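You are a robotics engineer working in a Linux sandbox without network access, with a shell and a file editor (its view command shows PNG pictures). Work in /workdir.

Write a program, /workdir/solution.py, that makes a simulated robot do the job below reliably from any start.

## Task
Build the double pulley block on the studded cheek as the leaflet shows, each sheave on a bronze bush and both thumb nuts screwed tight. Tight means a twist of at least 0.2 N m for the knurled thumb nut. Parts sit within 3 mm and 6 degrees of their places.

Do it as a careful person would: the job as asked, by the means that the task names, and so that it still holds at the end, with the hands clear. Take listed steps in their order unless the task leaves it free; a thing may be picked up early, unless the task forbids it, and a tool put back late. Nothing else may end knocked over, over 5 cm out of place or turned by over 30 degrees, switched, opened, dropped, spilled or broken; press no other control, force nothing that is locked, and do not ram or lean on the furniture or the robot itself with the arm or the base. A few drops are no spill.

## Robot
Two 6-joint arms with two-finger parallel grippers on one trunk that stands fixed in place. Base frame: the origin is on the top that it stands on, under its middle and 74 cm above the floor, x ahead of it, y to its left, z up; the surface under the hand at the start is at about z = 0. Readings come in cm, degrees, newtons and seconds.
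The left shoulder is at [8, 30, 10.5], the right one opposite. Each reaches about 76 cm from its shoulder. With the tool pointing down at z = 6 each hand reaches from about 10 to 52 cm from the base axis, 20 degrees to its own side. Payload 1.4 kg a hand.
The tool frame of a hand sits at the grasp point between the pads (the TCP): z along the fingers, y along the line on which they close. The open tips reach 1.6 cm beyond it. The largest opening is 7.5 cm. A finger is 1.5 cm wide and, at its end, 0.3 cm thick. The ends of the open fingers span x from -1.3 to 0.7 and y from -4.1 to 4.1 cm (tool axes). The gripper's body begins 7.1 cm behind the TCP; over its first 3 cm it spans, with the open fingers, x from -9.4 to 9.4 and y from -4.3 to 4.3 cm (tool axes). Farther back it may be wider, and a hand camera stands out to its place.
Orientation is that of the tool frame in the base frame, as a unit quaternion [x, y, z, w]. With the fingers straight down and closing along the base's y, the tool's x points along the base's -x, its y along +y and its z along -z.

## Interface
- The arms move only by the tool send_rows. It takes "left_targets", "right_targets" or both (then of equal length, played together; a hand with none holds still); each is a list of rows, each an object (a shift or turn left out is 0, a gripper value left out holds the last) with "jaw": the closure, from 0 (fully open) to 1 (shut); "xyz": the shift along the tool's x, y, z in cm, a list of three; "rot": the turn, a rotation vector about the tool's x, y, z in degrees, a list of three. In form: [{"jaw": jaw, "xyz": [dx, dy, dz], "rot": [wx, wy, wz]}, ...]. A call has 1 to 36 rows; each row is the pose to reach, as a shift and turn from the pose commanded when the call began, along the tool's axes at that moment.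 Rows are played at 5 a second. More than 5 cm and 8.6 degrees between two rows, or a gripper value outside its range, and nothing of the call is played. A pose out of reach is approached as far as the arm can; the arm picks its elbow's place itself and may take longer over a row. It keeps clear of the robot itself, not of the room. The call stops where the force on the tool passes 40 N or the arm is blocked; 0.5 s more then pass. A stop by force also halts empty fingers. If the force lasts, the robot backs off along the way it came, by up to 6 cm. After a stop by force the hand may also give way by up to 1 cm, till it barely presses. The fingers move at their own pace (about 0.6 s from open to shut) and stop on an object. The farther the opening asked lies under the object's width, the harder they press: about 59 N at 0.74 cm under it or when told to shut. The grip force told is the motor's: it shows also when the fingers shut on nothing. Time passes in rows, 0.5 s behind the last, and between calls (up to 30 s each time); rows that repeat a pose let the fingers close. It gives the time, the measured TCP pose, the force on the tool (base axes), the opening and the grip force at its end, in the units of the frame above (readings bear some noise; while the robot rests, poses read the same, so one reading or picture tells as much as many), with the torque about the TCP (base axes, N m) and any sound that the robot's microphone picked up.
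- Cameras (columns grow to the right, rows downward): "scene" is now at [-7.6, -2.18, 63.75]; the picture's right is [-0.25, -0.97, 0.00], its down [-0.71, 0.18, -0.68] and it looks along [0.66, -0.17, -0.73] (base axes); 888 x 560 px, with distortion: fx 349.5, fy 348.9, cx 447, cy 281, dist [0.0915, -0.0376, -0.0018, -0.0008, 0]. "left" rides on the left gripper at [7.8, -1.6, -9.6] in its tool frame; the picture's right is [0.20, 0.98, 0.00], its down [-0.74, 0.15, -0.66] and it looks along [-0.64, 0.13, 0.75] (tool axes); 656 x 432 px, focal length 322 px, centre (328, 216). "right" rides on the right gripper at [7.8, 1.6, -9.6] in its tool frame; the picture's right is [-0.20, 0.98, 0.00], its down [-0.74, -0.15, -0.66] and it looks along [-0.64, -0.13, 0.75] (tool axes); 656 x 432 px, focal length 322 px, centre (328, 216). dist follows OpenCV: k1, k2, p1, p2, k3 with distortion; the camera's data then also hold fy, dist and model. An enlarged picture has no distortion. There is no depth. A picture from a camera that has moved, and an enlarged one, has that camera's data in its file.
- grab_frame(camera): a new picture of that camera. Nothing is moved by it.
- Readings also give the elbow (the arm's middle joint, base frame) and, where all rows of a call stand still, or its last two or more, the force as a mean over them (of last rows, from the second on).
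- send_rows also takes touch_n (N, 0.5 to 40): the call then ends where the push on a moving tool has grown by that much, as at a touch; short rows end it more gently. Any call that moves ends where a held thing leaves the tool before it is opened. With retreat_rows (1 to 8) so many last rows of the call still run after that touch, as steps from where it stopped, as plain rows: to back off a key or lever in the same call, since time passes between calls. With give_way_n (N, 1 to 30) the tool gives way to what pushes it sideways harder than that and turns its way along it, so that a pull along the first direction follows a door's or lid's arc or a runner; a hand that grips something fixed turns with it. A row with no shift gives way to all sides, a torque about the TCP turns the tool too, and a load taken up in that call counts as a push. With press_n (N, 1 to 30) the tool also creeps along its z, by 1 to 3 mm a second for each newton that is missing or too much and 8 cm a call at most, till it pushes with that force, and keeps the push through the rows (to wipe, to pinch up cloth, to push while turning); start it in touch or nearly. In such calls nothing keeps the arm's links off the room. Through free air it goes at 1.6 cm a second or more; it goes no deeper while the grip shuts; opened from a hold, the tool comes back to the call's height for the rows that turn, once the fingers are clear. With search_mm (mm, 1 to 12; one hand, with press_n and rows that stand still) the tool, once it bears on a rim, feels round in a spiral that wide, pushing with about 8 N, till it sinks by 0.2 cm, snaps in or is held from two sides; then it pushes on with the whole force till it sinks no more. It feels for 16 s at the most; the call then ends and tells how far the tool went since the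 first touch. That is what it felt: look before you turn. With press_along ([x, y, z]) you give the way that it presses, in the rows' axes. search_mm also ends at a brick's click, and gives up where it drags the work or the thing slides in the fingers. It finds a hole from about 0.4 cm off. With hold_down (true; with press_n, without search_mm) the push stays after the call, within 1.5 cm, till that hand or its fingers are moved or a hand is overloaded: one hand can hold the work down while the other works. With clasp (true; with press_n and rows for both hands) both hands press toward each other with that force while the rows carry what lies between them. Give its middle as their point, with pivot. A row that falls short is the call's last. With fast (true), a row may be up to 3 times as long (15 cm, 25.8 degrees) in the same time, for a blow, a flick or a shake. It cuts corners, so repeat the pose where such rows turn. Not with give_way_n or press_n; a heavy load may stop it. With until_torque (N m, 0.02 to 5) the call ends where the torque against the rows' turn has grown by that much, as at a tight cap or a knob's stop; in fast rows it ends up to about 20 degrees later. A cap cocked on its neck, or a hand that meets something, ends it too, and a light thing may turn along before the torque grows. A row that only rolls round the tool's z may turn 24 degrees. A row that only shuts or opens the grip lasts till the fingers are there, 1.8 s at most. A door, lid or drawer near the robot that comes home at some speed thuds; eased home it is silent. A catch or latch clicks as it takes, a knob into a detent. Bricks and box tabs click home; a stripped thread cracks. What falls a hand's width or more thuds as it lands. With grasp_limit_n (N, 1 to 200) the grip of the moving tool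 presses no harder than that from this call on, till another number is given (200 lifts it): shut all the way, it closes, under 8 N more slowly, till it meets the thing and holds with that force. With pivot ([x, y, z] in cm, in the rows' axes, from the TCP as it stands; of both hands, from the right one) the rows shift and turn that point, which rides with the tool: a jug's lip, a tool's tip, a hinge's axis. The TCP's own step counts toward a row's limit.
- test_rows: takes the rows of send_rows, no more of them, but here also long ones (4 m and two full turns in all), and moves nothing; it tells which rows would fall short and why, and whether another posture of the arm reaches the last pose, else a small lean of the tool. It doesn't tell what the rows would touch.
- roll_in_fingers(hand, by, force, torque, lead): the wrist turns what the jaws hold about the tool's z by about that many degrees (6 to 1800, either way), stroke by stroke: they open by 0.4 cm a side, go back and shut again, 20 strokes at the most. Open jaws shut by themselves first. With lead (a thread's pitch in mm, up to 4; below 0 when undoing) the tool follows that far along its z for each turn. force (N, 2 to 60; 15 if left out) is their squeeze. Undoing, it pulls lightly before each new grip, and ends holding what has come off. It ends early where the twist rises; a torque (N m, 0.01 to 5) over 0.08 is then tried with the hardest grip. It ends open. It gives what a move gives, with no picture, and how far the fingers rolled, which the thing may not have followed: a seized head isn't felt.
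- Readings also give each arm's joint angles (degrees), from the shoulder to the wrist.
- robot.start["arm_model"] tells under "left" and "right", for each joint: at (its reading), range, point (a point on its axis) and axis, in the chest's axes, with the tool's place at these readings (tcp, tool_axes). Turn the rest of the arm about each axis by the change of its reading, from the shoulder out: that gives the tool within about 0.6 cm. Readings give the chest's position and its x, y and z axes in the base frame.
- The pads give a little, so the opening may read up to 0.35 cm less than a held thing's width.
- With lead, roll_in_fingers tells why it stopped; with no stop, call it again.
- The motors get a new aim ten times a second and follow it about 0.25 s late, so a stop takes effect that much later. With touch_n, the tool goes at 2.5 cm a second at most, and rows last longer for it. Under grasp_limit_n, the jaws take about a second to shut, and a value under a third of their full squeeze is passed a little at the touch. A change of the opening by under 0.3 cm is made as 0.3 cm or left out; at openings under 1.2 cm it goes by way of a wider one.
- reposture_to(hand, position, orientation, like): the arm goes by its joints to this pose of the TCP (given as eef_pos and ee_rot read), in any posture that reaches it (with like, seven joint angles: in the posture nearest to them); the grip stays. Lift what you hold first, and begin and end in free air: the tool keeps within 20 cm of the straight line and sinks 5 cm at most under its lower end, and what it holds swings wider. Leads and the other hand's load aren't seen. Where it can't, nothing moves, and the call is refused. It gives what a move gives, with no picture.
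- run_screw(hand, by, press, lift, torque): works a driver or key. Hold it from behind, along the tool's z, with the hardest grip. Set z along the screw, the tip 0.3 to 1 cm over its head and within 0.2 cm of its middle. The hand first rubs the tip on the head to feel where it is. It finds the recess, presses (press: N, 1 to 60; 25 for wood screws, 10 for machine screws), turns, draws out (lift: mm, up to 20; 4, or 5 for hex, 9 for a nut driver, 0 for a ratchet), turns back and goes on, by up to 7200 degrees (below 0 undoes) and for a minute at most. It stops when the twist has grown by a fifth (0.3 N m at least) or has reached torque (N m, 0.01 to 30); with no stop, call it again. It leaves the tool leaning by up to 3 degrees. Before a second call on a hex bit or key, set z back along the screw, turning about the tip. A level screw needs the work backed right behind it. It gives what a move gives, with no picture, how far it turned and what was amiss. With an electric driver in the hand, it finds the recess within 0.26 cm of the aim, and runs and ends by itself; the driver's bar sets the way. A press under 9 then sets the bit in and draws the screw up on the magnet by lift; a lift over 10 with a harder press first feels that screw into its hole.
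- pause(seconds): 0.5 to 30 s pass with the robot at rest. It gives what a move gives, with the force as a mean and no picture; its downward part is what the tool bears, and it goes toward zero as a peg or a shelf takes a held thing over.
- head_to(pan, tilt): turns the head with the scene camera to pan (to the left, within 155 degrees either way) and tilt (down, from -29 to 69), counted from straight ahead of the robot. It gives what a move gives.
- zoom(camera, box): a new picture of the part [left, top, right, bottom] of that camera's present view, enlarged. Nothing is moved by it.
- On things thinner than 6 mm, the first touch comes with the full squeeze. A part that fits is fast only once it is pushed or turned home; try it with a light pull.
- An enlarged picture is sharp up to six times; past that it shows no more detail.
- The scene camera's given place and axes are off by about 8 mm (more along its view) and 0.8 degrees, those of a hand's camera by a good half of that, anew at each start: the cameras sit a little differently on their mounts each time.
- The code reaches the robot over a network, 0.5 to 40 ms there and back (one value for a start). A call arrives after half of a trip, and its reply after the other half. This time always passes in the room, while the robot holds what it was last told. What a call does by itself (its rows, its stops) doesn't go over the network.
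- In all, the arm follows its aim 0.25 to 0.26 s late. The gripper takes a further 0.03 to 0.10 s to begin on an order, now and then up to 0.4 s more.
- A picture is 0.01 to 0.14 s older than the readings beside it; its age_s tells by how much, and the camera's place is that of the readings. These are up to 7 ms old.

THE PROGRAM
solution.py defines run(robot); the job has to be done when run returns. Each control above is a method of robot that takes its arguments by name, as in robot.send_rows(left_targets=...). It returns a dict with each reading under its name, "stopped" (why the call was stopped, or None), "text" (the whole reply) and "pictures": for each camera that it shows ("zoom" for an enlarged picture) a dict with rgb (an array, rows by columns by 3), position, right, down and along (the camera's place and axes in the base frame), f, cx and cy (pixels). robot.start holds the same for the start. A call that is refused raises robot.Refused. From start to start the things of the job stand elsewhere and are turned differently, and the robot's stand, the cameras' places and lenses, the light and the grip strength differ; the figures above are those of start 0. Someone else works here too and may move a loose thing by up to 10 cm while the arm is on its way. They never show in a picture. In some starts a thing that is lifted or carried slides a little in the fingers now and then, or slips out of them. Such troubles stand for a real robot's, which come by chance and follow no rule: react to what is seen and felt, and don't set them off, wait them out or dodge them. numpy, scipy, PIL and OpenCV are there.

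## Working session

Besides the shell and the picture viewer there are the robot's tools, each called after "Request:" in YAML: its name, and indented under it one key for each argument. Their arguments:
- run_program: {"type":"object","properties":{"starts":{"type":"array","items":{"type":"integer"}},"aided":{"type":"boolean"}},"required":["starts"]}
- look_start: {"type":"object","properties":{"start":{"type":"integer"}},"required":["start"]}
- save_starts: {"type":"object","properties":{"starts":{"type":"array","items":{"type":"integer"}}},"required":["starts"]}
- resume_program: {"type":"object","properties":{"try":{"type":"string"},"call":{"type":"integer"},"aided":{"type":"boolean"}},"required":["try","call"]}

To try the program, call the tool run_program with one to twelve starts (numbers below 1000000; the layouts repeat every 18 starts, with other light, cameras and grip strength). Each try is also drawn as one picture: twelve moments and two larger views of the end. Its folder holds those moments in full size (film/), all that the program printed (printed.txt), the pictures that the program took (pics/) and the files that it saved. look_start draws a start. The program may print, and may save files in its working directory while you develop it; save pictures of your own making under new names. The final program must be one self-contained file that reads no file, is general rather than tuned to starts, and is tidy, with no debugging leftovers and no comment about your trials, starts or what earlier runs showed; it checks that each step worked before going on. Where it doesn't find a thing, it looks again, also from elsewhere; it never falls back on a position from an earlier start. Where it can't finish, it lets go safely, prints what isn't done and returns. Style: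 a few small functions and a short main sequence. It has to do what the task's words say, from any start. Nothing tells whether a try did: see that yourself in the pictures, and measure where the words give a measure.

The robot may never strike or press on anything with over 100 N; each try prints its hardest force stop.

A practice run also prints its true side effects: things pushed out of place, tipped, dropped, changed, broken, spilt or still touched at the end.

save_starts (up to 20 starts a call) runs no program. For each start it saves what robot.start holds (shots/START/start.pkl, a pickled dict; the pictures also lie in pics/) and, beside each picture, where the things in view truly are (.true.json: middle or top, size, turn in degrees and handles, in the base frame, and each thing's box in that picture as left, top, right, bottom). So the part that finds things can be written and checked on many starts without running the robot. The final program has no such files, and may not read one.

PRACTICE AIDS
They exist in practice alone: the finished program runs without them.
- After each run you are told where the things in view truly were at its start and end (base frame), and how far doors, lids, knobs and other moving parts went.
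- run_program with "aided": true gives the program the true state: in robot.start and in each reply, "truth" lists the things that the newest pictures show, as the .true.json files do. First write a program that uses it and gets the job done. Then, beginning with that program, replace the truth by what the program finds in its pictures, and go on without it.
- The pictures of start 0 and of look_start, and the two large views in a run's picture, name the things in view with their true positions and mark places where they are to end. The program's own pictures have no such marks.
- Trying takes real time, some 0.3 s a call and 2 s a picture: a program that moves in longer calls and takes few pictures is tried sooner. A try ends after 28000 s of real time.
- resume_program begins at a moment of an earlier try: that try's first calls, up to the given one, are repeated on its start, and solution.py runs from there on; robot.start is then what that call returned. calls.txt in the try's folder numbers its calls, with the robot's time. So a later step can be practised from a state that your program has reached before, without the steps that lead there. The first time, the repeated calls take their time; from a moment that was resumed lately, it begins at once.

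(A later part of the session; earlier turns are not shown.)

```bash
cd /workdir; cat dev/src/30_vision.py dev/src/40_hand.py
```

```text
# ---------------------------------------------------------------- fitting shapes to pictures

def camera_pose(picture):
    axes = np.array([picture["right"], picture["down"], picture["along"]], float).T
    return make_pose(picture["position"], Rotation.from_matrix(axes))


class View:
    """A picture with its camera's pose and lens."""

    def __init__(self, picture, pose):
        self.rgb, self.pose = picture["rgb"], pose
        self.focal = np.array([picture["f"], picture.get("fy", picture["f"])])
        self.centre = np.array([picture["cx"], picture["cy"]]) - 0.5
        self.size, self.bulge = np.array(self.rgb.shape[1::-1]), picture.get("dist", (0, 0))[:2]

    @property
    def eye(self):
        return self.pose[:3, 3]

    def lab(self):
        lab = cv2.cvtColor(self.rgb.astype(np.float32) / 255, cv2.COLOR_RGB2Lab)
        return cv2.GaussianBlur(lab * np.float32([1, 1.5, 1.5]), (0, 0), 0.8)

    def pixels(self, points):
        ahead = (points - self.eye) @ self.pose[:3, :3]
        return ahead[..., :2] / np.maximum(ahead[..., 2:], 0.1) * self.focal + self.centre

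    def shows(self, points):
        pixels = self.pixels(points)
        return ((pixels > 2) & (pixels < self.size - 3)).all(-1)

    def scale(self, point):
        """Pixels per cm at the point."""
        return self.focal[0] / max((point - self.eye) @ self.pose[:3, 2], 0.1)

    def box_round(self, point, span):
        """The part of the picture that shows about span cm round the point."""
        half = self.size / 2 * np.clip(span * self.scale(point) / self.size[1], 1 / 6, 1)
        off = self.pixels(point) - self.centre
        square = min(norm(off / self.focal) ** 2, 1.5)
        middle = np.clip(self.centre + off * (1 + np.dot(self.bulge, [square, square**2])), half, self.size - half)
        return np.r_[middle - half, middle + half].tolist()

    def sample(self, pixels, image=None):
        image = self.lab if image is None else image
        return cv2.remap(image, pixels.astype(np.float32), None, cv2.INTER_LINEAR, borderMode=cv2.BORDER_REPLICATE)

    def colours(self, points):
        return self.sample(self.pixels(points)[None])[0]


class EdgeProbe:
    """The contrast across a shape's edges in a view, and how a small step of the shape moves them."""

    def __init__(self, view, pose, points, directions):
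        points, directions = apply(pose, points), directions @ pose[:3, :3].T
        shown = view.shows(points)
        self.view, points, directions = view, points[shown], directions[shown]
        self.pixels = view.pixels(points)
        along = view.pixels(points + 0.01 * directions) - self.pixels
        self.along = along / (norm(along, axis=1, keepdims=True) + 1e-9)
        self.across = self.along[:, ::-1] * [-1, 1]
        pull = np.stack([((view.pixels(points + 0.01 * axis) - self.pixels) * self.across).sum(1) * 100
                         for axis in np.eye(3)], axis=1)
        self.slopes = np.c_[pull, np.radians(np.cross(points - pose[:3, 3], pull))]

    def contrast(self, width):
        lines = self.pixels[:, None] + self.across[:, None] * np.arange(-width - 1, width + 2)[:, None]
        colours = sum(self.view.sample(lines + aside * self.along[:, None]) for aside in (-1.2, 0, 1.2)) / 3
        return norm(colours[:, 2:] - colours[:, :-2], axis=2)

    def nearest_edges(self, near):
        """The distance in pixels to the likeliest edge at each point, and that edge's contrast."""
        width = int(2.5 * near) + 2
        contrast = self.contrast(width)
        before, here, after = contrast[:, :-2], contrast[:, 1:-1], contrast[:, 2:]
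        offsets = np.arange(1 - width, width)
        merit = ((here >= before) & (here > after)) * here / (here + 4) * np.exp(-0.5 * (offsets / near) ** 2)
        best = np.arange(len(merit)), merit.argmax(1)
        fraction = 0.5 * (before - after)[best] / np.minimum((before + after - 2 * here)[best], -1e-6)
        return offsets[best[1]] + np.clip(fraction, -0.5, 0.5), here[best] * (merit[best] > 0.05)

    def best_step(self, spread):
        """The step within the spread that lays the edges on most contrast, by shrinking random search."""
        slopes, random = self.slopes * spread, np.random.default_rng(0)
        width = int(np.clip(2.5 * norm(slopes, axis=1).max(), 6, 120))
        contrast = self.contrast(width)
        merit, mean, covariance = contrast / (contrast + 6), np.zeros(6), np.eye(6)
        for _ in range(10):
            steps = random.multivariate_normal(mean, covariance, 600)
            blur = np.sqrt(((slopes @ covariance) * slopes).sum(1).mean()) / 5
            cells = np.clip(np.rint(steps @ slopes.T).astype(int) + width, 0, 2 * width)
            scores = cv2.GaussianBlur(merit, (0, 1), max(blur, 0.5))[np.arange(len(merit)), cells].mean(1)
            best = steps[np.argsort(-scores)[:40]]
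            mean, covariance = best.mean(0), np.cov(best.T) * 1.2 + 1e-8 * np.eye(6)
        return mean * spread


def fit(view, shape, pose, spread, blockers=(), rounds=2):
    """Fits the shape's pose to the view. Gives the pose and the share of edges that were found."""
    start, spread = pose, np.asarray(spread, float) + 1e-6
    for stage, near in enumerate([None] * rounds + [3, 2, 1.5]):
        if stage <= rounds:
            points, directions = outline(shape, apply(inv(pose), view.eye), moved(blockers, inv(pose)))
        probe = EdgeProbe(view, pose, points, directions) if len(points) else None
        if probe is None or len(probe.pixels) < 25:
            return start, 0.0
        if near is None:
            pose = nudged(pose, probe.best_step(spread * 0.4**stage))
            continue
        distance, contrast = probe.nearest_edges(near)
        slopes, drift, step = probe.slopes * spread, difference(start, pose) / spread, np.zeros(6)
        for _ in range(8):
            weights = contrast / (contrast + 6) / (1 + (2 * (distance - slopes @ step) / near) ** 2) ** 2
            step = np.linalg.solve(slopes.T @ (slopes * weights[:, None]) + 0.3 * np.eye(6),
                                   slopes.T @ (weights * distance) - 0.3 * drift)
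        pose = nudged(pose, step * spread)
    return pose, float(np.mean((abs(distance - slopes @ step) < 1) * contrast / (contrast + 1.5)))


def edge_maps(view, centre, half, cell):
    """The view flattened onto the level square round centre, as edge strength in 8 directions."""
    steps = np.arange(-half, half + 1) * cell
    grid = centre + np.stack(np.broadcast_arrays(steps[None, :], steps[:, None], 0.0), axis=-1)
    smooth = cv2.GaussianBlur(view.lab, (0, 0), max(0.5 * cell * view.scale(centre), 0.3))
    flat = view.sample(view.pixels(grid), smooth)
    dx, dy = cv2.Sobel(flat, -1, 1, 0, scale=0.25), cv2.Sobel(flat, -1, 0, 1, scale=0.25)
    xx, xy, yy = (dx * dx).sum(2), (dx * dy).sum(2), (dy * dy).sum(2)
    angles = np.arange(8, dtype=np.float32)[:, None, None] * np.pi / 8
    strength = np.sqrt(np.maximum(xx * np.sin(angles) ** 2 - xy * np.sin(2 * angles) + yy * np.cos(angles) ** 2, 0))
    return (strength - np.roll(strength, 4, axis=0)) / (np.sqrt(xx + yy) + 5) * view.shows(grid)


def search(view, shape, guesses, reach, count, blockers=()):
    """The likeliest (score, pose) pairs for the shape within reach of the guesses, which differ in yaw only."""
    size = max(norm(np.maximum(-solid.low, solid.high)[:2]) for solid in shape)
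    cell = max(0.05 + 0.012 * size, 0.7 / view.scale(guesses[0][:3, 3]))
    outlines = [outline(moved(shape, guess), view.eye, blockers) for guess in guesses]
    if min(len(points) for points, _ in outlines) < 20:
        return []
    centre = np.r_[guesses[0][:2, 3], np.median(outlines[0][0][:, 2])]
    if view.eye[2] - centre[2] < 0.25 * norm(view.eye - centre):
        return []
    span, templates = int(reach / cell), []
    for points, directions in outlines:
        here, there = (view.eye + ray * (centre[2] - view.eye[2]) / ray[:, 2:]
                       for ray in (points - view.eye, points + 0.01 * directions - view.eye))
        angles = np.rint(np.arctan2(*(there - here).T[1::-1]) * 8 / np.pi) % 8
        templates.append(np.unique(np.c_[angles, np.rint((here - centre)[:, :2] / cell)].astype(int), axis=0))
    border = max(abs(template[:, 1:]).max() for template in templates)
    maps, side = edge_maps(view, centre, span + border, cell), 2 * span + 1
    scores = np.array([sum(maps[k, border + y:border + y + side, border + x:border + x + side]
                           for k, x, y in template) / len(template) for template in templates])
    best, found = scores.max(0), []
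    for _ in range(count):
        y, x = np.unravel_index(best.argmax(), best.shape)
        found.append((best[y, x], shift((x - span) * cell, (y - span) * cell) @ guesses[scores[:, y, x].argmax()]))
        cv2.circle(best, (int(x), int(y)), int(0.6 / cell), -1, -1)
    return found
# ---------------------------------------------------------------- the hands

FULL_OPENING = 7.5


class Hand(Arm):
    """An arm with its camera. Its poses are true ones: it learns the errors of its joint readings."""

    def __init__(self, robot, side):
        super().__init__(side)
        self.robot, self.told, self.lens = robot, Arm(side), robot.start["pictures"][side]
        self.sightings, self.visit, self.load, self.held = [], 0, None, None
        self.note(robot.start)
        told_mount = inv(self.reading) @ camera_pose(self.lens)
        seen, _ = fit(View(self.lens, told_mount), fingers(self.opening), np.eye(4), [0.4] * 3 + [0.45] * 3, rounds=3)
        self.mount = inv(seen) @ told_mount

    def note(self, reply):
        self.reading = make_pose(reply[self.side + "_eef_pos"], Rotation.from_quat(reply[self.side + "_ee_rot"]))
        self.opening, self.aim = reply[self.side + "_opening"], self.reading
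        return reply

    @property
    def joints(self):
        return self.told.joints_for(self.reading) + self.offsets

    @property
    def pose(self):
        return self.tool_pose(self.joints)

    @property
    def solids(self):
        """The fingers and what they hold."""
        load = moved(self.load.shape, self.held) if self.load else []
        return moved(fingers(gripped_width(self.load.kind) if self.load else self.opening) + load, self.pose)

    def balls(self, opening=None):
        """Balls that cover the hand, opened at least that far, and its load."""
        balls = hand_balls(self.side, round(max(self.opening, opening or 0), 1))
        return np.vstack([balls, load_balls(self.load.kind, self.held)]) if self.load else balls

    def move(self, *targets, opening=None, pace=2.6, touching=False, **options):
        """Takes the tool through the targets, by pace cm a row at most.

        What a free move falls short by is made up for in the next one; after a move in touch it is not.
        """
        poses, limit = [self.aim], 22 if options.get("fast") else 8.3
        for target in targets:
            start, joints = poses[-1], np.clip(self.joints_for(target), *self.stops())
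            step = difference(start, self.told.tool_pose(joints - self.offsets))
            count = int(max(norm(step[:3]) / pace, norm(step[3:]) / limit)) + 1
            poses += [nudged(start, step * (row + 1) / count) for row in range(count)]
        jaw = {} if opening is None else {"jaw": float(np.clip(1 - opening / FULL_OPENING, 0, 1))}
        for first in range(0, len(poses) - 1, 36):
            steps = [difference(np.eye(4), inv(poses[first]) @ pose).tolist() for pose in poses[first + 1:first + 37]]
            rows = [{"xyz": step[:3], "rot": step[3:], **jaw} for step in steps]
            reply = self.note(self.robot.send_rows(**{self.side + "_targets": rows}, **options))
            stopped = reply["stopped"] or ""
            if self.load and ("left the tool" in stopped or self.opening < gripped_width(self.load.kind) - 0.6):
                thing, self.load = self.load, None
                thing.lost = True
                raise Trouble(f"the {thing.kind} is not in the fingers")
            if "the force" in stopped or "blocked" in stopped:
                raise Trouble(f"the {self.side} hand has met something")
            if stopped:
                return reply
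        if touching:
            self.aim = poses[-1]
        return reply

    def settle(self, target, tolerance=0.06):
        """Works the tool onto the target against the joints' friction, but not against what holds it far off."""
        before = np.inf
        for _ in range(5):
            miss = norm(difference(self.pose, target) * [1, 1, 0.5, 0.04, 0.04, 0.06])
            if miss < tolerance or miss > max(0.6, 0.8 * before):
                break
            self.move(target)
            before = miss

    def lift(self, height):
        """Raises the fingertips, and any load, straight up to that height at least."""
        lowest = min(apply(self.pose, [0, 0, 1.6])[2], (self.pose @ self.held)[2, 3] if self.load else np.inf)
        if lowest < height - 0.5:
            self.move(shift(z=height - lowest) @ self.pose, pace=1.5)

    def set_opening(self, opening):
        self.visit += 1
        return self.move(self.pose, self.pose, opening=opening)

    def look(self, point, span):
        """An enlarged picture that shows about span cm round the point."""
        box = View(self.lens, self.pose @ self.mount).box_round(point, span)
        return View(self.robot.zoom(camera=self.side, box=box)["pictures"]["zoom"], self.pose @ self.mount)

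    def learn(self, name, seen, height):
        """Corrects the joint offsets by the sighting of a thing that stands upright at a known height."""
        in_tool = inv(self.pose) @ seen
        del self.sightings[16:-40]
        self.sightings.append((f"{name} {self.visit}", self.joints - self.offsets, in_tool, height))
        groups = np.array([sighting[0] for sighting in self.sightings])
        same = groups[:, None] == groups

        def misfit(offsets):
            poses = np.array([self.tool_pose(joints + offsets) @ local for _, joints, local, _ in self.sightings])
            wander = poses[:, :2, 3] - same @ poses[:, :2, 3] / same.sum(1, keepdims=True)
            heights = poses[:, 2, 3] - [sighting[3] for sighting in self.sightings]
            return np.r_[wander.ravel() / 0.1, heights / 0.12, poses[:, :2, 2].ravel() / 0.006,
                         offsets / [1, 1, 1, 2, 2, 3]]

        self.offsets = least_squares(misfit, self.offsets, loss="soft_l1", max_nfev=4).x
        return self.pose @ in_tool
```

```bash
cd /workdir; cat dev/src/50_plan.py
```

```text
# ---------------------------------------------------------------- planning

PARKED = {side: np.array([swing, -30.0, 122.0, -15.0, 0.0, 0.0]) for side, swing in (("left", 60), ("right", -60))}
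FOOT = [Round([(5.5, 0), (5.5, 14)]), Box([-4, -10.4, 0], [4, 10.4, 5.7])]
PAD, TIPS = np.array([-0.1, 0.0, 1.05]), [[-0.6, 0, 1.6], [0.6, 0, 1.6]]
DOWN, CAMERA_SLANT = turn("y", 180), 25
NUT_OPENING, FORK_OPENING, NUT_SEAT, PITCH, TWIST = 4.2, 2.9, 6.25, 0.125, 0.35


@functools.lru_cache(maxsize=None)
def hand_balls(side, opening):
    """Balls (x, y, z, radius) that cover the hand and a margin round it, in the tool frame."""
    balls = []
    for z in (1.6, 1.2, 0.7, 0.1, -0.6, -1.4, -2.2, -3.1, -4.0, -4.8, -5.6):
        back, thick = (np.interp(z, Finger.HEIGHTS, sizes) for sizes in (Finger.BACKS, Finger.THICKS))
        for x, y in itertools.product(np.linspace(back, Finger.FRONT, int(3 + 0.5 * (1.6 - z))), (0, thick)):
            balls += [(x, sign * (opening / 2 + y), z, 0.08 + 0.06 * (1.6 - z)) for sign in (-1, 1)]
    balls += [(x, y, -7.6, 1.8) for x in np.linspace(-9, -0.5, 5) for y in np.linspace(-3.3, 3.3, 4)]
    balls += [(-4.4, 0, z, 3.6) for z in (-11, -14, -17)]
    balls += list(np.linspace((0, 0, -12.5, 1.2), (7.8, 1.6 if side == "right" else -1.6, -9.6, 1.7), 5))
    return np.array(balls)


def load_balls(kind, held):
    """Balls that cover a held part and a margin round it, in the tool frame."""
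    points = np.vstack([apply(solid.pose, line[::3])
                        for solid in moved(SHAPES[kind], held) for line in solid.lines([99, 0, 0])])
    return np.c_[points, np.full(len(points), 0.5)]


def body(arm, joints, balls):
    """The balls of hand and forearm in the base frame."""
    _, elbow, forearm, tool = arm.links(joints)
    line = np.vstack([np.linspace(elbow[:3, 3], forearm[:3, 3], 5), apply(forearm, [[0, 0, -WRIST], [4, 0, -WRIST]])])
    return np.vstack([np.c_[apply(tool, balls[:, :3]), balls[:, 3]], np.c_[line, np.full(len(line), 4.6)]])


def nearness(gaps):
    """A cost that grows as a gap closes, and is endless where it has."""
    return np.where(gaps > 0, np.maximum(1.5 - gaps, 0) ** 2, np.inf)


def crowding(bodies, solids):
    """For each body the cost of its nearness to the bench and to the solids."""
    bodies = np.asarray(bodies)
    cost = np.where((bodies[..., 2] > bodies[..., 3]).all(1), 0.0, np.inf)
    for solid in solids:
        points, reach = apply(inv(solid.pose), bodies[..., :3]), bodies[..., 3:] + 1.5
        near = ((points > solid.low - reach) & (points < solid.high + reach)).all(-1)
        gaps = np.full(near.shape, 1.5)
        gaps[near] = solid.gap(points[near]) - bodies[near, 3]
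        cost += nearness(gaps.min(1))
    return cost


def limbs(arm, joints, radius, count=2):
    """The first so many of upper arm, forearm and hand as a chain of balls."""
    ends = [link[:3, 3] for link in arm.links(joints)]
    line = np.vstack([np.linspace(a, b, 8) for a, b in zip(ends, ends[1:count + 1])])
    return Balls(np.c_[line, np.full(len(line), radius)])


@functools.lru_cache(maxsize=None)
def parked_arm(side):
    """The other arm as it is parked."""
    other = Arm("left" if side == "right" else "right")
    return moved(FOOT, shift(*other.base[:2])) + [limbs(other, PARKED[other.side], 7.0, count=3)]


def hindrance(arm, postures, balls, solids):
    """For each posture the cost of coming near the solids, the arm itself or the other arm's parking place."""
    bodies = np.array([body(arm, posture, balls) for posture in postures])
    hands = np.array([apply(inv(arm.links(posture)[0]), points[:len(balls), :3])
                      for posture, points in zip(postures, bodies)])
    from_upper_arm = (norm(np.minimum(hands, [np.inf, np.inf, 0]), axis=2) - balls[:, 3]).min(1)
    stretch = 0.005 * np.maximum(40 - np.asarray(postures)[:, 2], 0) ** 2
    robot = moved(FOOT, shift(*arm.base[:2])) + parked_arm(arm.side)
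    return crowding(bodies, solids + robot) + nearness(from_upper_arm - 5.2) + stretch


def rate(arm, options, balls, solids):
    """The cost of each option, a list of tool poses that the arm has to take."""
    joints, (low, high) = np.array([[arm.joints_for(pose) for pose in poses] for poses in options]), arm.stops(0.5)
    slacks = np.minimum(joints - low, high - joints).min((1, 2))
    costs = np.where(slacks > 0, 0.03 * np.maximum(10 - slacks, 0) ** 2 + 0.002 * abs(joints[:, 0, 5]), np.inf)
    usable = np.isfinite(costs)
    for postures in np.swapaxes(joints[usable], 0, 1) if usable.any() else ():
        costs[usable] += hindrance(arm, postures, balls, solids)
    return costs


def grasp_for(thing, yaw, lean):
    """A tool pose in the thing's frame that puts the pads on its middle, as far as what it lies on allows."""
    middle = thing.pose @ shift(z=4.8 if thing.kind == "cheek" else height_of(thing.kind) / 2)
    grasp = middle @ turn("z", yaw) @ turn("y", -lean) @ DOWN @ shift(*-PAD) @ shift(z=-0.2 * thing.toppled)
    floor = thing.level if thing.level < 1.2 else 0
    return inv(thing.pose) @ shift(z=max(floor + 0.2 - apply(grasp, TIPS)[:, 2].min(), 0)) @ grasp


def hover_for(thing, grasp):
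    """The grasp drawn back along the fingers until they are above all low things."""
    rise = max(thing.pose[2, 3] + height_of(thing.kind), 2.6) + 1.5 - apply(grasp, [0, 0, 1.6])[2]
    return grasp @ shift(z=-rise / max(-grasp[2, 2], 0.5))


def approach_opening(kind):
    return min(gripped_width(kind) + 1.3, 7.1)


def lean_costs(thing):
    """The cost of each angle between the fingers and the thing's axis.

    A leaning washer is best seen aslant, which shows its tilt. Only the nut has to be taken from its top end.
    """
    if not thing.toppled:
        return {lean: 0.1 * abs(lean) for lean in (0, 6, 12, 18, 24, 30, 35, 40, 44, 47, -10, -20, -30, -40)}
    if thing.kind == "washer":
        return {lean: 0.1 * abs(abs(lean + CAMERA_SLANT) - 55) for lean in range(-75, 71, 5)}
    ends = (0,) if thing.kind == "nut" else (0, 180)
    return {lean: 0.3 * min(abs(abs(lean) - end) for end in ends) for lean in range(-150, 151, 5)}


def pick_options(arms, thing, solids):
    """The ways to pick the thing up as (cost, arm, grasp in the thing's frame), the best first."""
    yaws = (0, 180) if thing.kind in PLATES[1:] else range(0, 360, 10)
    ways = [(grasp_for(thing, yaw, lean), cost) for yaw in yaws for lean, cost in lean_costs(thing).items()]
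    ways = [(local, cost) for local, cost in ways
            if abs((thing.pose @ local)[2, 1]) < 0.25 < -(thing.pose @ local)[2, 2]]
    paths = [[pose, shift(z=1) @ pose, hover_for(thing, pose)] for pose in (thing.pose @ local for local, _ in ways)]
    options = []
    for arm in arms:
        costs = rate(arm, paths, hand_balls(arm.side, approach_opening(thing.kind)), solids)
        costs += 0.03 * norm(thing.middle - arm.base)
        options += [(cost + extra, arm, local) for cost, (local, extra) in zip(costs, ways) if cost < np.inf]
    return sorted(options, key=FIRST)


def resting_height(held):
    """How far above its seat a held part is let go, so that the fingertips stay clear."""
    return max(0.25 - apply(inv(held), TIPS)[:, 2].min(), 0.1)


def viewing_pose(side, kind, over):
    """The tool pose from which the camera sees the block past the held part."""
    return shift(z=0.4) @ over @ shift(y=(4 if side == "left" else -4) if kind in PLATES else 0)


def seat_option(arm, kind, held, seat, solids):
    """The best turn of the seat about its axis for putting the held part on it, or None."""
    yaws = (0, 180) if kind in PLATES else range(0, 360, 10)
    paths, viewing = [], []
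    for yaw in yaws:
        low = seat @ turn("z", yaw) @ inv(held)
        over = shift(z=(2.0 if kind == "cheek" else STUD_TOP + 0.5) - seat[2, 3]) @ low
        paths.append([shift(z=resting_height(held)) @ low, over])
        viewing.append(arm.joints_for(shift(z=0.3) @ viewing_pose(arm.side, kind, over)))
    balls = hand_balls(arm.side, round(gripped_width(kind) + 0.8, 1))
    costs = rate(arm, paths, balls, solids)
    costs += hindrance(arm, viewing, np.vstack([balls, load_balls(kind, held)]), solids)
    if kind == "hook plate":
        hooks = [np.c_[apply(seat @ turn("z", yaw), circle(2.3, 0) + [10.8, 0, 0]), np.full(52, 0.7)] for yaw in yaws]
        costs += crowding(hooks, solids)
    return yaws[costs.argmin()] if costs.min() < np.inf else None


def detours(arm, start, goal):
    """Pairs of postures to pass between two others, with a cost: low and short ones first, then any."""
    def via(joints, height, drawn_in):
        pose = arm.tool_pose(joints)
        outward = pose[:2, 3] - arm.base[:2]
        return arm.joints_for(shift(*(-outward * drawn_in / norm(outward)), max(height - pose[2, 3], 0)) @ pose)

    top, random = max(arm.tool_pose(start)[2, 3], arm.tool_pose(goal)[2, 3]), np.random.default_rng()
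    for rise, first, last in itertools.product((0, 3, 7, 12), (0, 8), (0, 8)):
        yield 0.1 * rise + 0.05 * (first + last), via(start, top + rise, first), via(goal, top + rise, last)
    for _ in range(200):
        vias = [via(end, top + random.uniform(0, 12), random.uniform(-4, 10)) for end in (start, goal)]
        yield 3, *random.normal(vias, [10, 0, 0, 6, 0, 25])


def route(arm, start, goal, balls, solids):
    """Tool poses a row apart along a free way between two postures."""
    best, least = (np.inf, None), hindrance(arm, [goal], balls, solids)[0]
    for extra, *vias in detours(arm, start, goal) if least < np.inf else ():
        if best[0] < least + extra + 0.5:
            break
        corners, postures = [start, *np.clip(vias, *arm.stops(3)), goal], [start]
        for a, b in zip(corners, corners[1:]):
            length = norm(arm.tool_pose(a)[:3, 3] - arm.tool_pose(b)[:3, 3])
            spin = abs(b - a)[[0, 4, 5]].sum() + abs((b - a)[1:4].sum())
            postures += list(np.linspace(a, b, int(max(length / 2.5, spin / 7, abs(b - a)[:3].max() / 4)) + 2)[1:])
        on_the_way = [posture for posture in postures[1:-1] if abs(posture - start).max() > 3] + [goal]
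        best = min(best, (hindrance(arm, on_the_way, balls, solids).max() + extra, postures), key=FIRST)
    if best[0] == np.inf:
        raise Trouble("there is no free way for the arm")
    return [arm.tool_pose(posture) for posture in best[1][1:]]


def work_spot(block, solids):
    """The pose for the cheek where both arms reach it and there is room round it; its own if that will do."""
    spots = [block.pose] + [shift(x, y) @ turn("z", yaw) for x in np.arange(16, 33, 1.5)
                            for y in np.arange(-12, 13, 1.5) for yaw in range(0, 180, 15)]
    rim = [[sign * x, sign * y, 0.9] for sign in (1, -1) for x, y in ((-5, 0), (-2.5, 1), (0, 1.3), (2.5, 1))]
    points = np.array([apply(spot, rim) for spot in spots])
    studs = points[:, [0, 4]]
    reach = np.max([norm(studs[..., :2] - base[:2], axis=2).max(1) for base in BASES.values()], axis=0)
    costs = 0.3 * np.maximum(reach - 39, 0) ** 2 + 0.3 * np.maximum(18 - norm(studs, axis=2).min(1), 0) ** 2
    for solid in solids:
        wanted = 14 if solid.high[2] > 8 else 6
        costs += np.maximum(wanted - solid.gap(apply(inv(solid.pose), points)).min(1), 0) ** 2
    costs += [spot[0, 0] ** 2 for spot in spots]
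    costs[0] -= 2
    return spots[costs.argmin()]


def free_spot(arm, kind, held, solids):
    """A pose for a held part on a free piece of the bench, as upright as the fingers allow."""
    rim = np.vstack([load_balls(kind, held)[:, :3], TIPS])
    tools = [shift(*arm.base[:2]) @ turn("z", swing) @ shift(out) @ turn("z", roll) @ turn("y", -lean) @ DOWN
             for swing in range(-60, 61, 8) for out in range(24, 45, 5)
             for roll in (-90, 0, 90) for lean in range(-45, 51, 5)]
    tools = [shift(z=-apply(tool, rim)[:, 2].min()) @ tool for tool in tools]
    costs = rate(arm, [[shift(z=0.6) @ tool] for tool in tools], hand_balls(arm.side, approach_opening(kind)), solids)
    costs += [(0.1 if kind == "washer" else 0.4) * tilt_of(tool @ held) + 0.03 * abs(tool[1, 3]) for tool in tools]
    for solid in solids:
        room = solid.gap(apply(inv(solid.pose), [(tool @ held)[:3, 3] for tool in tools])) - SHAPES[kind][0].radius
        costs += 0.5 * np.maximum(7 - room, 0) ** 2
    return tools[costs.argmin()] @ held


def nut_grip(arm, nut, roll):
    """The upright tool pose that grips a nut on its stud, with the wrist rolled that far."""
    return shift(*nut[:2, 3], nut[2, 3] + 1.9) @ turn("z", arm.swing_to(nut[:2, 3]) + roll) @ DOWN


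def fork_poses(nut, away):
    """Tool poses with the fingers astride a nut on its stud, coming from about that direction."""
    return [shift(*nut[:3, 3]) @ turn("z", away + yaw) @ shift(-1.2, 0, 0.25 + 0.58 * np.sin(np.radians(lean)))
            @ turn("y", lean) @ turn("z", roll) @ DOWN @ shift(z=-1.6)
            for yaw in range(-45, 46, 15) for lean in range(25, 76, 5) for roll in (0, 180)]


def screwing_plan(arms, nut, other, solids):
    """The arm that turns the nut and the rolls of its stroke; the other arm and its pose astride the other nut."""
    away = np.degrees(np.arctan2(*(other - nut)[1::-1, 3]))
    forks, rolls, plans = fork_poses(other, away), np.arange(100, -101, -10), []
    for arm, helper in itertools.permutations(arms):
        grips, balls = [nut_grip(arm, nut, roll) for roll in rolls], hand_balls(arm.side, NUT_OPENING)
        usable = rate(arm, [[shift(z=0.6) @ grip] for grip in grips], balls, solids) < np.inf
        worker = [Balls(np.vstack([body(arm, arm.joints_for(shift(z=z) @ grip), balls) for z in (0, 3)]))
                  for grip in grips]
        paths = [[fork, shift(z=3) @ fork] for fork in forks]
        for cost, fork in zip(rate(helper, paths, hand_balls(helper.side, NUT_OPENING), solids), forks):
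            if cost < np.inf:
                held = body(helper, helper.joints_for(fork), hand_balls(helper.side, FORK_OPENING))
                free = usable & [(solid.gap(held[:, :3]) - held[:, 3]).min() > 0.8 for solid in worker]
                sweep = max((rolls[free & (np.cumsum(~free) == gaps)] for gaps in range(len(rolls))), key=len)
                if len(sweep) > 4:
                    askew = abs(fork[:2, 1] @ turn("z", away)[:2, 0])
                    plans.append((cost + 60 / len(sweep) + 2 * askew**2 + 2 * fork[2, 2], arm, sweep, helper, fork))
    if not plans:
        raise Trouble("there is no room to turn the nut")
    return min(plans, key=FIRST)[1:]
```

```bash
cd /workdir; cat dev/src/60_survey.py
```

```text
# ---------------------------------------------------------------- the bench

class Bench:
    """The robot's hands and what is known of the things before it."""

    def __init__(self, robot):
        self.robot, self.things = robot, [Thing("pole", np.eye(4))]
        self.hands = {side: Hand(robot, side) for side in BASES}
        self.scene_error, self.sighted, self.refuted, self.pending, self.setbacks = np.eye(4), set(), [], None, 0

    def all(self, *kinds):
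        return [thing for thing in self.things if thing.kind in kinds]

    @property
    def block(self):
        return self.all("cheek")[0]

    @property
    def holder(self):
        return next((hand for hand in self.hands.values() if hand.load), None)

    def other(self, hand):
        return next(other for other in self.hands.values() if other is not hand)

    def solids(self, *but):
        return [solid for thing in self.things if thing not in but for solid in thing.solids]

    def doubt(self, thing):
        """Has the thing looked for anew, rather elsewhere."""
        thing.lost = True
        self.refuted.append(copy.copy(thing))

    def doubts(self, kind, pose):
        return sum(old.kind == kind and apart(old.pose, pose) < 2.5 and abs(tilt_of(old.pose) - tilt_of(pose)) < 20
                   for old in self.refuted)

    def correct(self, seen, drift):
        """Shifts all that only the scene camera has seen toward the drift of one thing, unless that was moved."""
        step = shift(*0.6 * drift * (norm(drift) < 2.5))
        self.scene_error = step @ self.scene_error
        for thing in self.things:
            if thing is not seen and thing.kind not in ("pole", "cheek"):
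                thing.pose = step @ thing.pose


def drive(bench, hand, goal, opening=None):
    """Takes the hand to the goal by a free way."""
    other, opening = bench.other(hand), None if hand.load else opening
    solids = bench.solids(hand.load) + [Balls(body(other, other.joints, other.balls()))]
    for _ in range(2):
        way = route(hand, hand.joints, hand.joints_for(goal), hand.balls(opening), solids)
        hand.move(*way, opening=opening)
        if norm(difference(hand.pose, goal) * [1, 1, 1, 0.1, 0.1, 0.1]) < 3:
            return hand.settle(goal, 0.4)
    raise Trouble(f"the {hand.side} arm did not get there")


def park(bench, hand):
    parked = hand.tool_pose(PARKED[hand.side] + [0, 0, 0, 0, 0, 90 if hand.load else 0])
    if norm(difference(hand.pose, parked)[:3]) > 3:
        drive(bench, hand, parked)


def travel(bench, hand, goal, opening=None):
    """Takes the hand to the goal, with the other arm out of the way."""
    park(bench, bench.other(hand))
    drive(bench, hand, goal, opening)


# ---------------------------------------------------------------- measuring with the hand cameras

VIEWPOINTS = [(0, 0, 1, -5), (0, 0, 1, 5), (60, 0, 2, 0), (0, 20, 3, 0), (-60, 0, 2, 0)]  # roll, lean, ahead, aside


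def spread_for(thing, shifted, tilted):
    return [shifted] * 3 + [tilted, tilted, tilted if thing.kind in OBLONG or thing.toppled else 0]


def in_the_way(bench, thing):
    """The solids that may hide the thing: the hands, and whatever rises above its foot."""
    hands = bench.hands.values()
    others = bench.solids(thing, *(hand.load for hand in hands))
    higher = [solid for solid in others if solid.pose[2, 3] + solid.high[2] > thing.level + 0.1]
    return [solid for hand in hands for solid in hand.solids] + higher


def locate(view, thing, reach, blockers):
    """The thing's pose in the view, within reach of where it was, and the quality of that fit."""
    start = upright(thing.pose, thing.pose[2, 3]) if thing.parts else thing.pose
    swivel = (12 if reach <= 2 else 80) if thing.kind in OBLONG or thing.toppled and thing.kind != "washer" else 0
    turns = [nudged(start, [0, 0, 0, 0, 0, yaw]) for yaw in range(-swivel, swivel + 1, 4)]
    guesses = [start]
    if reach:
        found = [pose for _, pose in search(view, thing.shape, turns, reach, 3, blockers)]
        wide = [reach / 3, reach / 3, 0.2, 1, 1, swivel / 10]
        guesses += found or [fit(view, thing.shape, start, wide, blockers, rounds=4)[0]]
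    spread = [0.2, 0.2, 0.2, 0.15, 0.15, 2] if thing.parts else spread_for(thing, 0.2, 2)
    return max((fit(view, thing.shape, guess, spread, blockers) for guess in guesses), key=LAST)


def leaning_fits(view, stand, blockers=()):
    """Fits of a washer that leans on either post of a stand in that pose; the post tells its place even edge-on."""
    shape, blockers = SHAPES["washer"], list(blockers) + moved(SHAPES["stand"], stand)
    rings = [[stand @ shift(x) @ turn("z", yaw) @ LEANING for yaw in range(0, 360, 6)] for x in POSTS]
    return [fit(view, shape, guess, [0.1, 0.1, 0.1, 2, 2, 2], blockers)
            for ring in rings for _, guess in search(view, shape, ring, 0.25, 1, blockers)]


def sight(bench, hand, thing, reach=0.0):
    """Measures the thing's pose with the hand's camera, and gives its drift. With no reach it only refines the pose."""
    view = hand.look(thing.middle, 2.4 * thing.shape[0].high[0] + 2 * reach + 2)
    fits = [locate(view, thing, reach, in_the_way(bench, thing))]
    for stand in bench.all("stand") if thing.kind == "washer" and thing.toppled and reach else ():
        place, _ = locate(view, stand, 3.5, hand.solids)
        fits += [(pose, quality + 0.05) for pose, quality in leaning_fits(view, place, hand.solids)]
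    pose, quality = max(fits, key=LAST)
    if quality < (0.3 if not reach else 0.41 if thing.parts or thing.kind == "nut" else 0.5):
        bench.doubt(thing)
        raise Trouble(f"the {thing.kind} is not where it was")
    bench.sighted.add(thing.kind)
    if not thing.toppled and not thing.parts:
        pose = hand.learn(id(thing), pose, thing.level)
    drift, thing.pose = pose[:2, 3] - thing.pose[:2, 3], pose
    return drift


def wrong_way_up(hand, nut):
    """Whether the nut's faces are the other way round than in its pose: only its underside is countersunk."""
    view = hand.look(nut.middle, 4)
    pose, _ = fit(view, nut.shape, nut.pose, [0.05, 0.05, 0.1, 0.5, 0.5, 0.5], hand.solids)
    underside = apply(inv(pose), view.eye)[2] < 0
    angles, radii = np.linspace(0, 2 * np.pi, 48, endpoint=False), np.arange(0.67, 0.35, -0.01)
    face = 0 if underside else height_of("nut")
    points = [[[radius * np.cos(angle), radius * np.sin(angle), face] for radius in radii] for angle in angles]
    colours = view.sample(view.pixels(apply(pose, points)))
    edges = radii[(norm(colours - np.median(colours[:, :8], axis=1, keepdims=True), axis=2) > 3).argmax(1)]
    return shows_face(pose, view.eye) and (np.median(edges[:24] + edges[24:]) > 0.99) != underside


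def glance(bench, hand):
    """Corrects the block's place by what the camera sees of it past the load."""
    block = bench.block
    view = hand.look(block.middle, 17)
    pose, quality = fit(view, block.shape, block.pose, [0.15, 0.15, 0, 0, 0, 0], in_the_way(bench, block))
    if quality > 0.41:
        block.pose = pose


def check_hold(hand):
    """Measures how the load sits in the fingers."""
    load = Thing(hand.load.kind, hand.held)
    view = hand.look(apply(hand.pose, load.middle), 2.4 * load.shape[0].high[0] + 3)
    view.pose, centred = hand.mount, shift(y=-load.middle[1]) @ hand.held
    pads = fingers(gripped_width(load.kind))
    fits = [fit(view, load.shape, centred, [0.2 * wide, 0.1, 0.2 * wide, 3, 3 * wide, 3], pads, rounds)
            for wide, rounds in ((1, 2), (3, 4))]
    pose, quality = fits[fits[1][1] > fits[0][1] + 0.05]
    if quality < 0.45:
        raise Trouble(f"the {load.kind} has shifted in the fingers")
    hand.held = pose


def check_seat(bench, hand, part):
    """Measures the block and how high the part lies on it, which has to be about as high as its seat."""
    block, play = bench.block, 0.3 if part.kind == "nut" else 0.15
    sight(bench, hand, block, 1.5)
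    seated = Thing(part.kind, block.pose @ part.pose)
    view = hand.look(seated.middle, 2.4 * seated.shape[0].high[0] + 3)
    others = SHAPES["cheek"] + [solid for other in block.parts if other is not part for solid in other.solids]
    blockers = in_the_way(bench, block) + moved(others, block.pose)
    pose, quality = fit(view, seated.shape, seated.pose, [0.08, 0.08, play, 1, 1, 0], blockers)
    height = (inv(block.pose) @ pose)[2, 3]
    if quality < (0.48 if part.kind == "nut" else 0.56) or abs(height - part.pose[2, 3]) > 2.3 * play:
        raise Trouble(f"the {part.kind} is not on its seat")
    return height


def visit(bench, hand, thing, number):
    """Takes the hand to one of the postures from which it sees the thing; it leans out if the thing is far."""
    roll, lean, ahead, aside = VIEWPOINTS[number % len(VIEWPOINTS)]
    above = shift(*thing.middle[:2], 5) @ turn("z", hand.swing_to(thing.middle))
    poses = [above @ turn("y", -lean - more) @ turn("z", roll) @ DOWN @ shift(ahead, aside, -6.5)
             for more in range(0, 41, 8)]
    costs = rate(hand, [[pose] for pose in poses], hand.balls(FULL_OPENING), bench.solids(hand.load))
    costs += range(len(poses))
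    if costs.min() == np.inf:
        raise Trouble(f"the {hand.side} hand cannot get a view of the {thing.kind}")
    travel(bench, hand, poses[costs.argmin()], FULL_OPENING)


def calibrate(bench):
    """Looks at the cheek from several postures, which shows the errors of each arm's readings and of its place."""
    places = []
    for hand in bench.hands.values():
        hand.visit, misses = hand.visit + 1, 0
        for number in range(len(VIEWPOINTS)):
            try:
                visit(bench, hand, bench.block, number)
                sight(bench, hand, bench.block, 2.0)
            except Trouble:
                misses += 1
                if misses > 2:
                    raise
        places.append(bench.block.pose[:2, 3].copy())
    bench.block.pose[:2, 3] = np.mean(places, axis=0)
    for hand, place in zip(bench.hands.values(), places):
        hand.base[:2] += np.clip(bench.block.pose[:2, 3] - place, -1.5, 1.5)


# ---------------------------------------------------------------- finding the things

COUNTS = {"cheek": 1, "hook plate": 1, "top cheek": 1, "stand": 1,
          "sheave": 2, "nut": 2, "washer": 2, "bush": 2, "spacer": 4}
# The right arm's joint angles and opening for looking over the bench; the left arm mirrors them.
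LOOKOUTS = [([55, 25, 68, -15, 0, 0], 7.5), ([-15, -5, 98, -8, 0, -100], 7.5), ([-105, -5, 98, -8, 0, 100], 0.5),
            ([20, -5, 98, -8, 0, 0], 7.5), ([-70, -5, 98, -8, 0, 0], 7.5), ([-25, -5, 98, -8, 0, 0], 7.5)]


def slid(pose, eye, height):
    """The pose slid along the line of sight to that height."""
    ray = pose[:3, 3] - eye
    return shift(*ray * (height - pose[2, 3]) / ray[2]) @ pose


def find_leaflet(bench, view):
    """The leaflet stands where a pale face of its size, turned to the robot, stands out most.

    Its foot is at a known height, which shows a gross error in the height of the scene camera.
    """
    pale = cv2.morphologyEx(view.lab[..., 0] - norm(view.lab[..., 1:], axis=2), cv2.MORPH_CLOSE, np.ones((15, 15)))
    pale, guesses = cv2.GaussianBlur(pale, (0, 0), 2), []
    steps = np.linspace(-1, 1, 9)
    border = np.array([(a, 0, b) for end in (-1, 1) for step in steps for a, b in ((end, step), (step, end))])
    rings = [apply(LEAFLET_FACE.pose, border * [21 + by, 0, 14.85 + by] + [0, 0, 14.85]) for by in (-1.5, 1.5)]
    places = np.array(list(itertools.product(np.arange(20, 90, 1.2), np.arange(-60, 60, 1.2), [0])))
    for yaw in range(-180, 1, 3):
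        inside, outside = (view.sample(view.pixels(places[:, None] + apply(turn("z", yaw), ring)), pale)
                           for ring in rings)
        scores = np.tanh((inside - outside) / 25).mean(1)
        guesses.append((scores.max(), shift(*places[scores.argmax()]) @ turn("z", yaw)))
    score, guess = max(guesses, key=FIRST)
    if score < 0.35:
        raise Trouble("the leaflet is not in view")
    pose, quality = fit(view, [LEAFLET_FACE], guess, [0.8, 0.8, 0.8, 0.5, 0.5, 2], rounds=3)
    sunk = np.clip(0.9 - pose[2, 3], -4, 4) * (quality > 0.6)
    rise = sunk - np.clip(sunk, -0.8, 0.8)
    bench.scene_error = shift(z=rise)
    return Thing("leaflet", upright(slid(pose, view.eye, 0.9 - rise), 0))


def scene_look(bench, box):
    picture = bench.robot.zoom(camera="scene", box=box)["pictures"]["zoom"]
    return View(picture, bench.scene_error @ camera_pose(picture))


def bench_views(bench, hand=None):
    """Enlarged pictures (middle, half width, view) of the squares of the bench that a camera shows."""
    lens = hand.lens if hand else bench.robot.grab_frame(camera="scene")["pictures"]["scene"]
    whole = View(lens, hand.pose @ hand.mount if hand else camera_pose(lens))
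    if not bench.all("leaflet"):
        bench.things.append(find_leaflet(bench, scene_look(bench, [0, 0, *whole.size.tolist()])))
    squares = [np.array([x, y, 0.0]) for x in range(-10, 71, 20) for y in range(-60, 61, 20)]
    squares = [middle for middle in squares
               if whole.shows(middle) and norm(middle[:2] - whole.eye[:2]) < 1.6 * whole.eye[2]
               and min(norm(middle - base) for base in BASES.values()) < 72
               and apply(inv(bench.all("leaflet")[0].pose), middle)[1] < 24]
    return [(middle, 10, hand.look(middle, 30) if hand else scene_look(bench, whole.box_round(middle, 30)))
            for middle in squares]


def stand_view(bench, number):
    """A close look at the washers' stand, with the camera's pose taken from the stand."""
    stand = bench.all("stand")[0]
    hand = min(bench.hands.values(), key=lambda hand: norm(stand.middle - hand.base))
    visit(bench, hand, stand, number)
    view = hand.look(stand.middle, 18)
    view.pose = stand.pose @ inv(locate(view, stand, 3.5, hand.solids)[0]) @ view.pose
    return stand.pose[:3, 3], 5, view


def outlooks(bench, missing):
    """Sets of pictures of the bench, each from elsewhere or with an arm elsewhere, while things are missing."""
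    yield bench_views(bench)
    for number in (2, 4, 3):
        with contextlib.suppress(Trouble):
            if "washer" in missing() and bench.all("stand"):
                yield [stand_view(bench, number)]
    for (joints, opening), (side, sign) in itertools.product(LOOKOUTS, (("right", 1), ("left", -1))):
        with contextlib.suppress(Trouble):
            hand = bench.hands[side]
            if missing():
                varied = np.add(joints, [6 * bench.setbacks * (-1) ** bench.setbacks, 0, 0, 0, 0, 0])
                travel(bench, hand, hand.tool_pose(varied * [sign, 1, 1, 1, 1, sign]), opening)
                yield bench_views(bench)
            if missing():
                yield bench_views(bench, hand)


def shows_face(pose, eye):
    return abs(pose[:3, 2] @ (pose[:3, 3] - eye)) > 0.3 * norm(pose[:3, 3] - eye)


def candidates(views, shape, turns, blockers):
    """The best (merit, pose, view) for the shape, which lies in one of the given turns."""
    guesses, toppled = [], tilt_of(turns[0]) > 20
    for middle, half, view in views:
        count = int(half * (1.8 if toppled else shape[0].high[2]) / (0.15 * view.eye[2])) + 1
        for x, y in itertools.product((np.arange(count) * 2 + 1 - count) * half / count, repeat=2):
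            poses = [pose for pose in shift(*middle + [x, y, 0]) @ turns if toppled or shows_face(pose, view.eye)]
            if poses:
                guesses += [(score, pose, view) for score, pose in search(view, shape, poses, half / count + 0.2, 3)]
    guesses = ((score, pose, view) for score, pose, view in sorted(guesses, key=FIRST, reverse=True)
               if not hidden(pose[None, :3, 3] + [0, 0, 1], view.eye, blockers))
    for score, guess, view in itertools.islice(guesses, 20 if shape[0].high[0] < 2 else 8):
        pose, quality = fit(view, shape, guess, [0.2, 0.2, 0.3, 1, 1, 3 if len(turns) > 1 else 0], rounds=1)
        yield score + quality, pose, view


def hook_mismatch(view, pose):
    """How far the colour where the hook would be differs from that of the plate."""
    face, hook = (view.colours(apply(pose, points)) for points in (circle(1.5, 0.8) + [2.3, 0, 0], HOOK_LINE))
    return np.percentile(norm((hook - np.median(face, axis=0)) * [0.5, 1, 1], axis=1), 70)


def colour_mismatch(view, kind, pose):
    """From 0 to 1, how far a thing is from its colour: yellow metal, grey steel, the blue cheek or the dark stand."""
    _, half_width, height = SHAPES[kind][0].high
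    light, _, yellow = np.median(view.colours(apply(pose, circle(0.8 * half_width, height / 2))), axis=0)
    excess = {"bush": 22 - yellow, "nut": 22 - yellow, "spacer": yellow - 12, "washer": yellow - 12,
              "top cheek": yellow + 12, "hook plate": -10 - yellow,
              "stand": light - 0.75 * np.median(view.lab[::8, ::8, 0])}
    return np.clip(excess.get(kind, 0) / 15, 0, 1)


def stands_out(view, thing):
    """From 0 to 1, how clearly a round part lies by itself on plain bench."""
    inside, around = (view.colours(circle(radius, 0) + thing.middle)
                      for radius in (0.5, gripped_width(thing.kind) / 2 + 1.5))
    contrast, clutter = (norm(colours - np.median(around, axis=0), axis=1) for colours in (inside, around))
    return np.clip(np.median(contrast) / (1.5 * np.percentile(clutter, 80) + 0.1) - 1, 0, 1)


def finds_of(bench, views, kind, toppled):
    """Likely (merit, kind, pose, eye) for things of the kind, upright or toppled. A top cheek may be the hook plate."""
    known = bench.block if kind == "cheek" and bench.all(kind) else Thing(kind, np.eye(4))
    height = {"top cheek": 1.8, "washer": 1.5}.get(kind, 0)
    yaws = range(-90, 90, 9) if kind in OBLONG else [0]
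    turns = [shift(z=height) @ turn("z", yaw_of(known.pose) + yaw) for yaw in yaws]
    if toppled:
        turns = [on_its_side(kind, yaw) for yaw in range(0, 180, 15)]
    shape = known.shape[:1] if kind == "stand" else known.shape
    for merit, pose, view in candidates(views, shape, turns, bench.all("leaflet")[0].solids):
        if toppled:
            merit = 0.6 + merit / 3 + 0.12 * stands_out(view, Thing(kind, pose))
        ends = (pose, pose @ turn("z", 180)) if kind == "top cheek" else ()
        hooks = [("hook plate", end, hook_mismatch(view, end) / 10) for end in ends]
        for name, place, flaw in [(kind, pose, 0)] + hooks:
            score = merit - 0.4 * colour_mismatch(view, name, place)
            if score > (0.68 if known.parts else 0.95) and flaw < 1.2:
                yield score - flaw, name, place, view.eye


def leaning_washers(bench, views):
    """Likely (merit, kind, pose, eye) for washers that lean on the stand's posts."""
    for stand, (middle, half, view) in itertools.product(bench.all("stand"), views):
        for pose, quality in leaning_fits(view, stand.pose) if abs(stand.middle - middle)[:2].max() < half + 1 else ():
            if quality > 0.65 and shows_face(pose, view.eye):
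                yield 1.5 * quality, "washer", pose, view.eye


def laid_down(kind, pose, eye, things):
    """The thing, slid along the line of sight until it rests on what is beneath it."""
    dip = Thing(kind, pose).resting_on(0).pose[2, 3]
    racks = [thing.solids[0] for thing in things if thing.kind == "rack"]
    props = [(2.2, post) for thing in things if thing.kind == "stand" and not dip for post in thing.solids[1:]]
    props += [(0.8, thing.solids[0]) for thing in things if thing.kind in ("stand", "rack")]
    if kind in PLATES[1:]:
        props = [(1.8, rack) for rack in racks or [Box([-200, -200, 0], [200, 200, 1])]]
    for level, prop in props:
        resting = slid(pose, eye, level + dip)
        over = apply(inv(prop.pose), resting[:3, 3])
        if ((prop.low < over) & (over < prop.high))[:2].all():
            return Thing(kind, resting).resting_on(level)
    return Thing(kind, slid(pose, eye, dip)).resting_on(0)


def sort_out(bench, finds, things, wanted):
    """Adds to the things the best finds that neither overlap nor hide each other, as many of each kind as wanted."""
    def rank(find):
        merit, kind, pose, _ = find
        return (OBLONG + (kind,)).index(kind), 0.15 * bench.doubts(kind, pose) - merit

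    def distinct(thing, other):
        one_view = thing.kind == "washer" or norm(eyes[thing] - eyes.get(other, 0)) < 1
        least = (3 if one_view else 5.5) if other.kind == thing.kind else 2 if thing.toppled else 1.3
        return norm(other.middle - thing.middle) > least

    eyes = {}
    for _, kind, pose, eye in sorted(finds, key=rank):
        thing = laid_down(kind, pose, eye, things)
        eyes[thing] = eye
        rim = apply(thing.pose, circle(0.8 * SHAPES[kind][0].high[1], SHAPES[kind][0].high[2]))
        screens = [solid for other in things for solid in other.solids if solid.high[2] < 50]
        if (sum(other.kind == kind for other in things) < wanted[kind] and hidden(rim, eye, screens).mean() < 0.6
                and all(distinct(thing, other) for other in things if other.kind not in ("rack", "stand"))):
            things = things + [thing]
            if kind == "cheek" and bench.all(kind):
                thing.parts = bench.block.parts
            if kind == "hook plate" and all(other.kind != "rack" for other in things):
                things.append(Thing("rack", shift(z=-1.8) @ thing.pose))
    return things


def survey(bench, needed=tuple(COUNTS)):
    """Finds the block and the loose parts, and looks again from elsewhere for any needed ones that are missing."""
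    loads = [hand.load for hand in bench.hands.values() if hand.load]
    taken = loads + [part for block in bench.all("cheek") for part in block.parts]
    wanted = {kind: count - sum(thing.kind == kind for thing in taken) for kind, count in COUNTS.items()}
    earlier = [(0, thing.kind, thing.pose, thing.middle + [0, 0, 40]) for thing in bench.things
               if thing.kind in wanted and thing not in loads and (thing.kind == "cheek" or not thing.lost)]
    fixed = ("stand", "cheek", "rack") if "hook plate" in bench.sighted else ("stand", "cheek")
    finds, fixtures = [], [thing for thing in bench.all(*fixed) if not thing.lost and thing not in loads]
    found = fixtures

    def missing():
        trusted = [thing.kind for thing in found if thing in fixtures or bench.doubts(thing.kind, thing.pose) < 2]
        return {kind for kind, count in wanted.items() if trusted.count(kind) < count}

    def searches(views):
        """Upright things first, then leaning washers, and after a setback toppled parts."""
        yield [find for kind in sorted({kind.replace("hook plate", "top cheek") for kind in missing()})
               for find in finds_of(bench, views, kind, toppled=False)]
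        if "washer" in missing():
            yield leaning_washers(bench, views)
        for kind in sorted(missing() - {"washer", *OBLONG}) if bench.setbacks else ():
            yield finds_of(bench, views, kind, toppled=True)

    for views in outlooks(bench, lambda: missing() & set(needed)):
        arms = [solid for hand in bench.hands.values() for solid in hand.solids[2:] + [limbs(hand, hand.joints, 3.5)]]
        for more in searches(views):
            finds += [(merit, kind, pose, eye) for merit, kind, pose, eye in more
                      if not hidden(apply(pose, circle(0.6, height_of(kind))), eye, arms).any()]
            found = sort_out(bench, finds + earlier, bench.all("pole", "leaflet") + fixtures, wanted)
            bench.things = found + loads
    if not bench.all("cheek"):
        raise Trouble("the cheek is nowhere to be seen")
```

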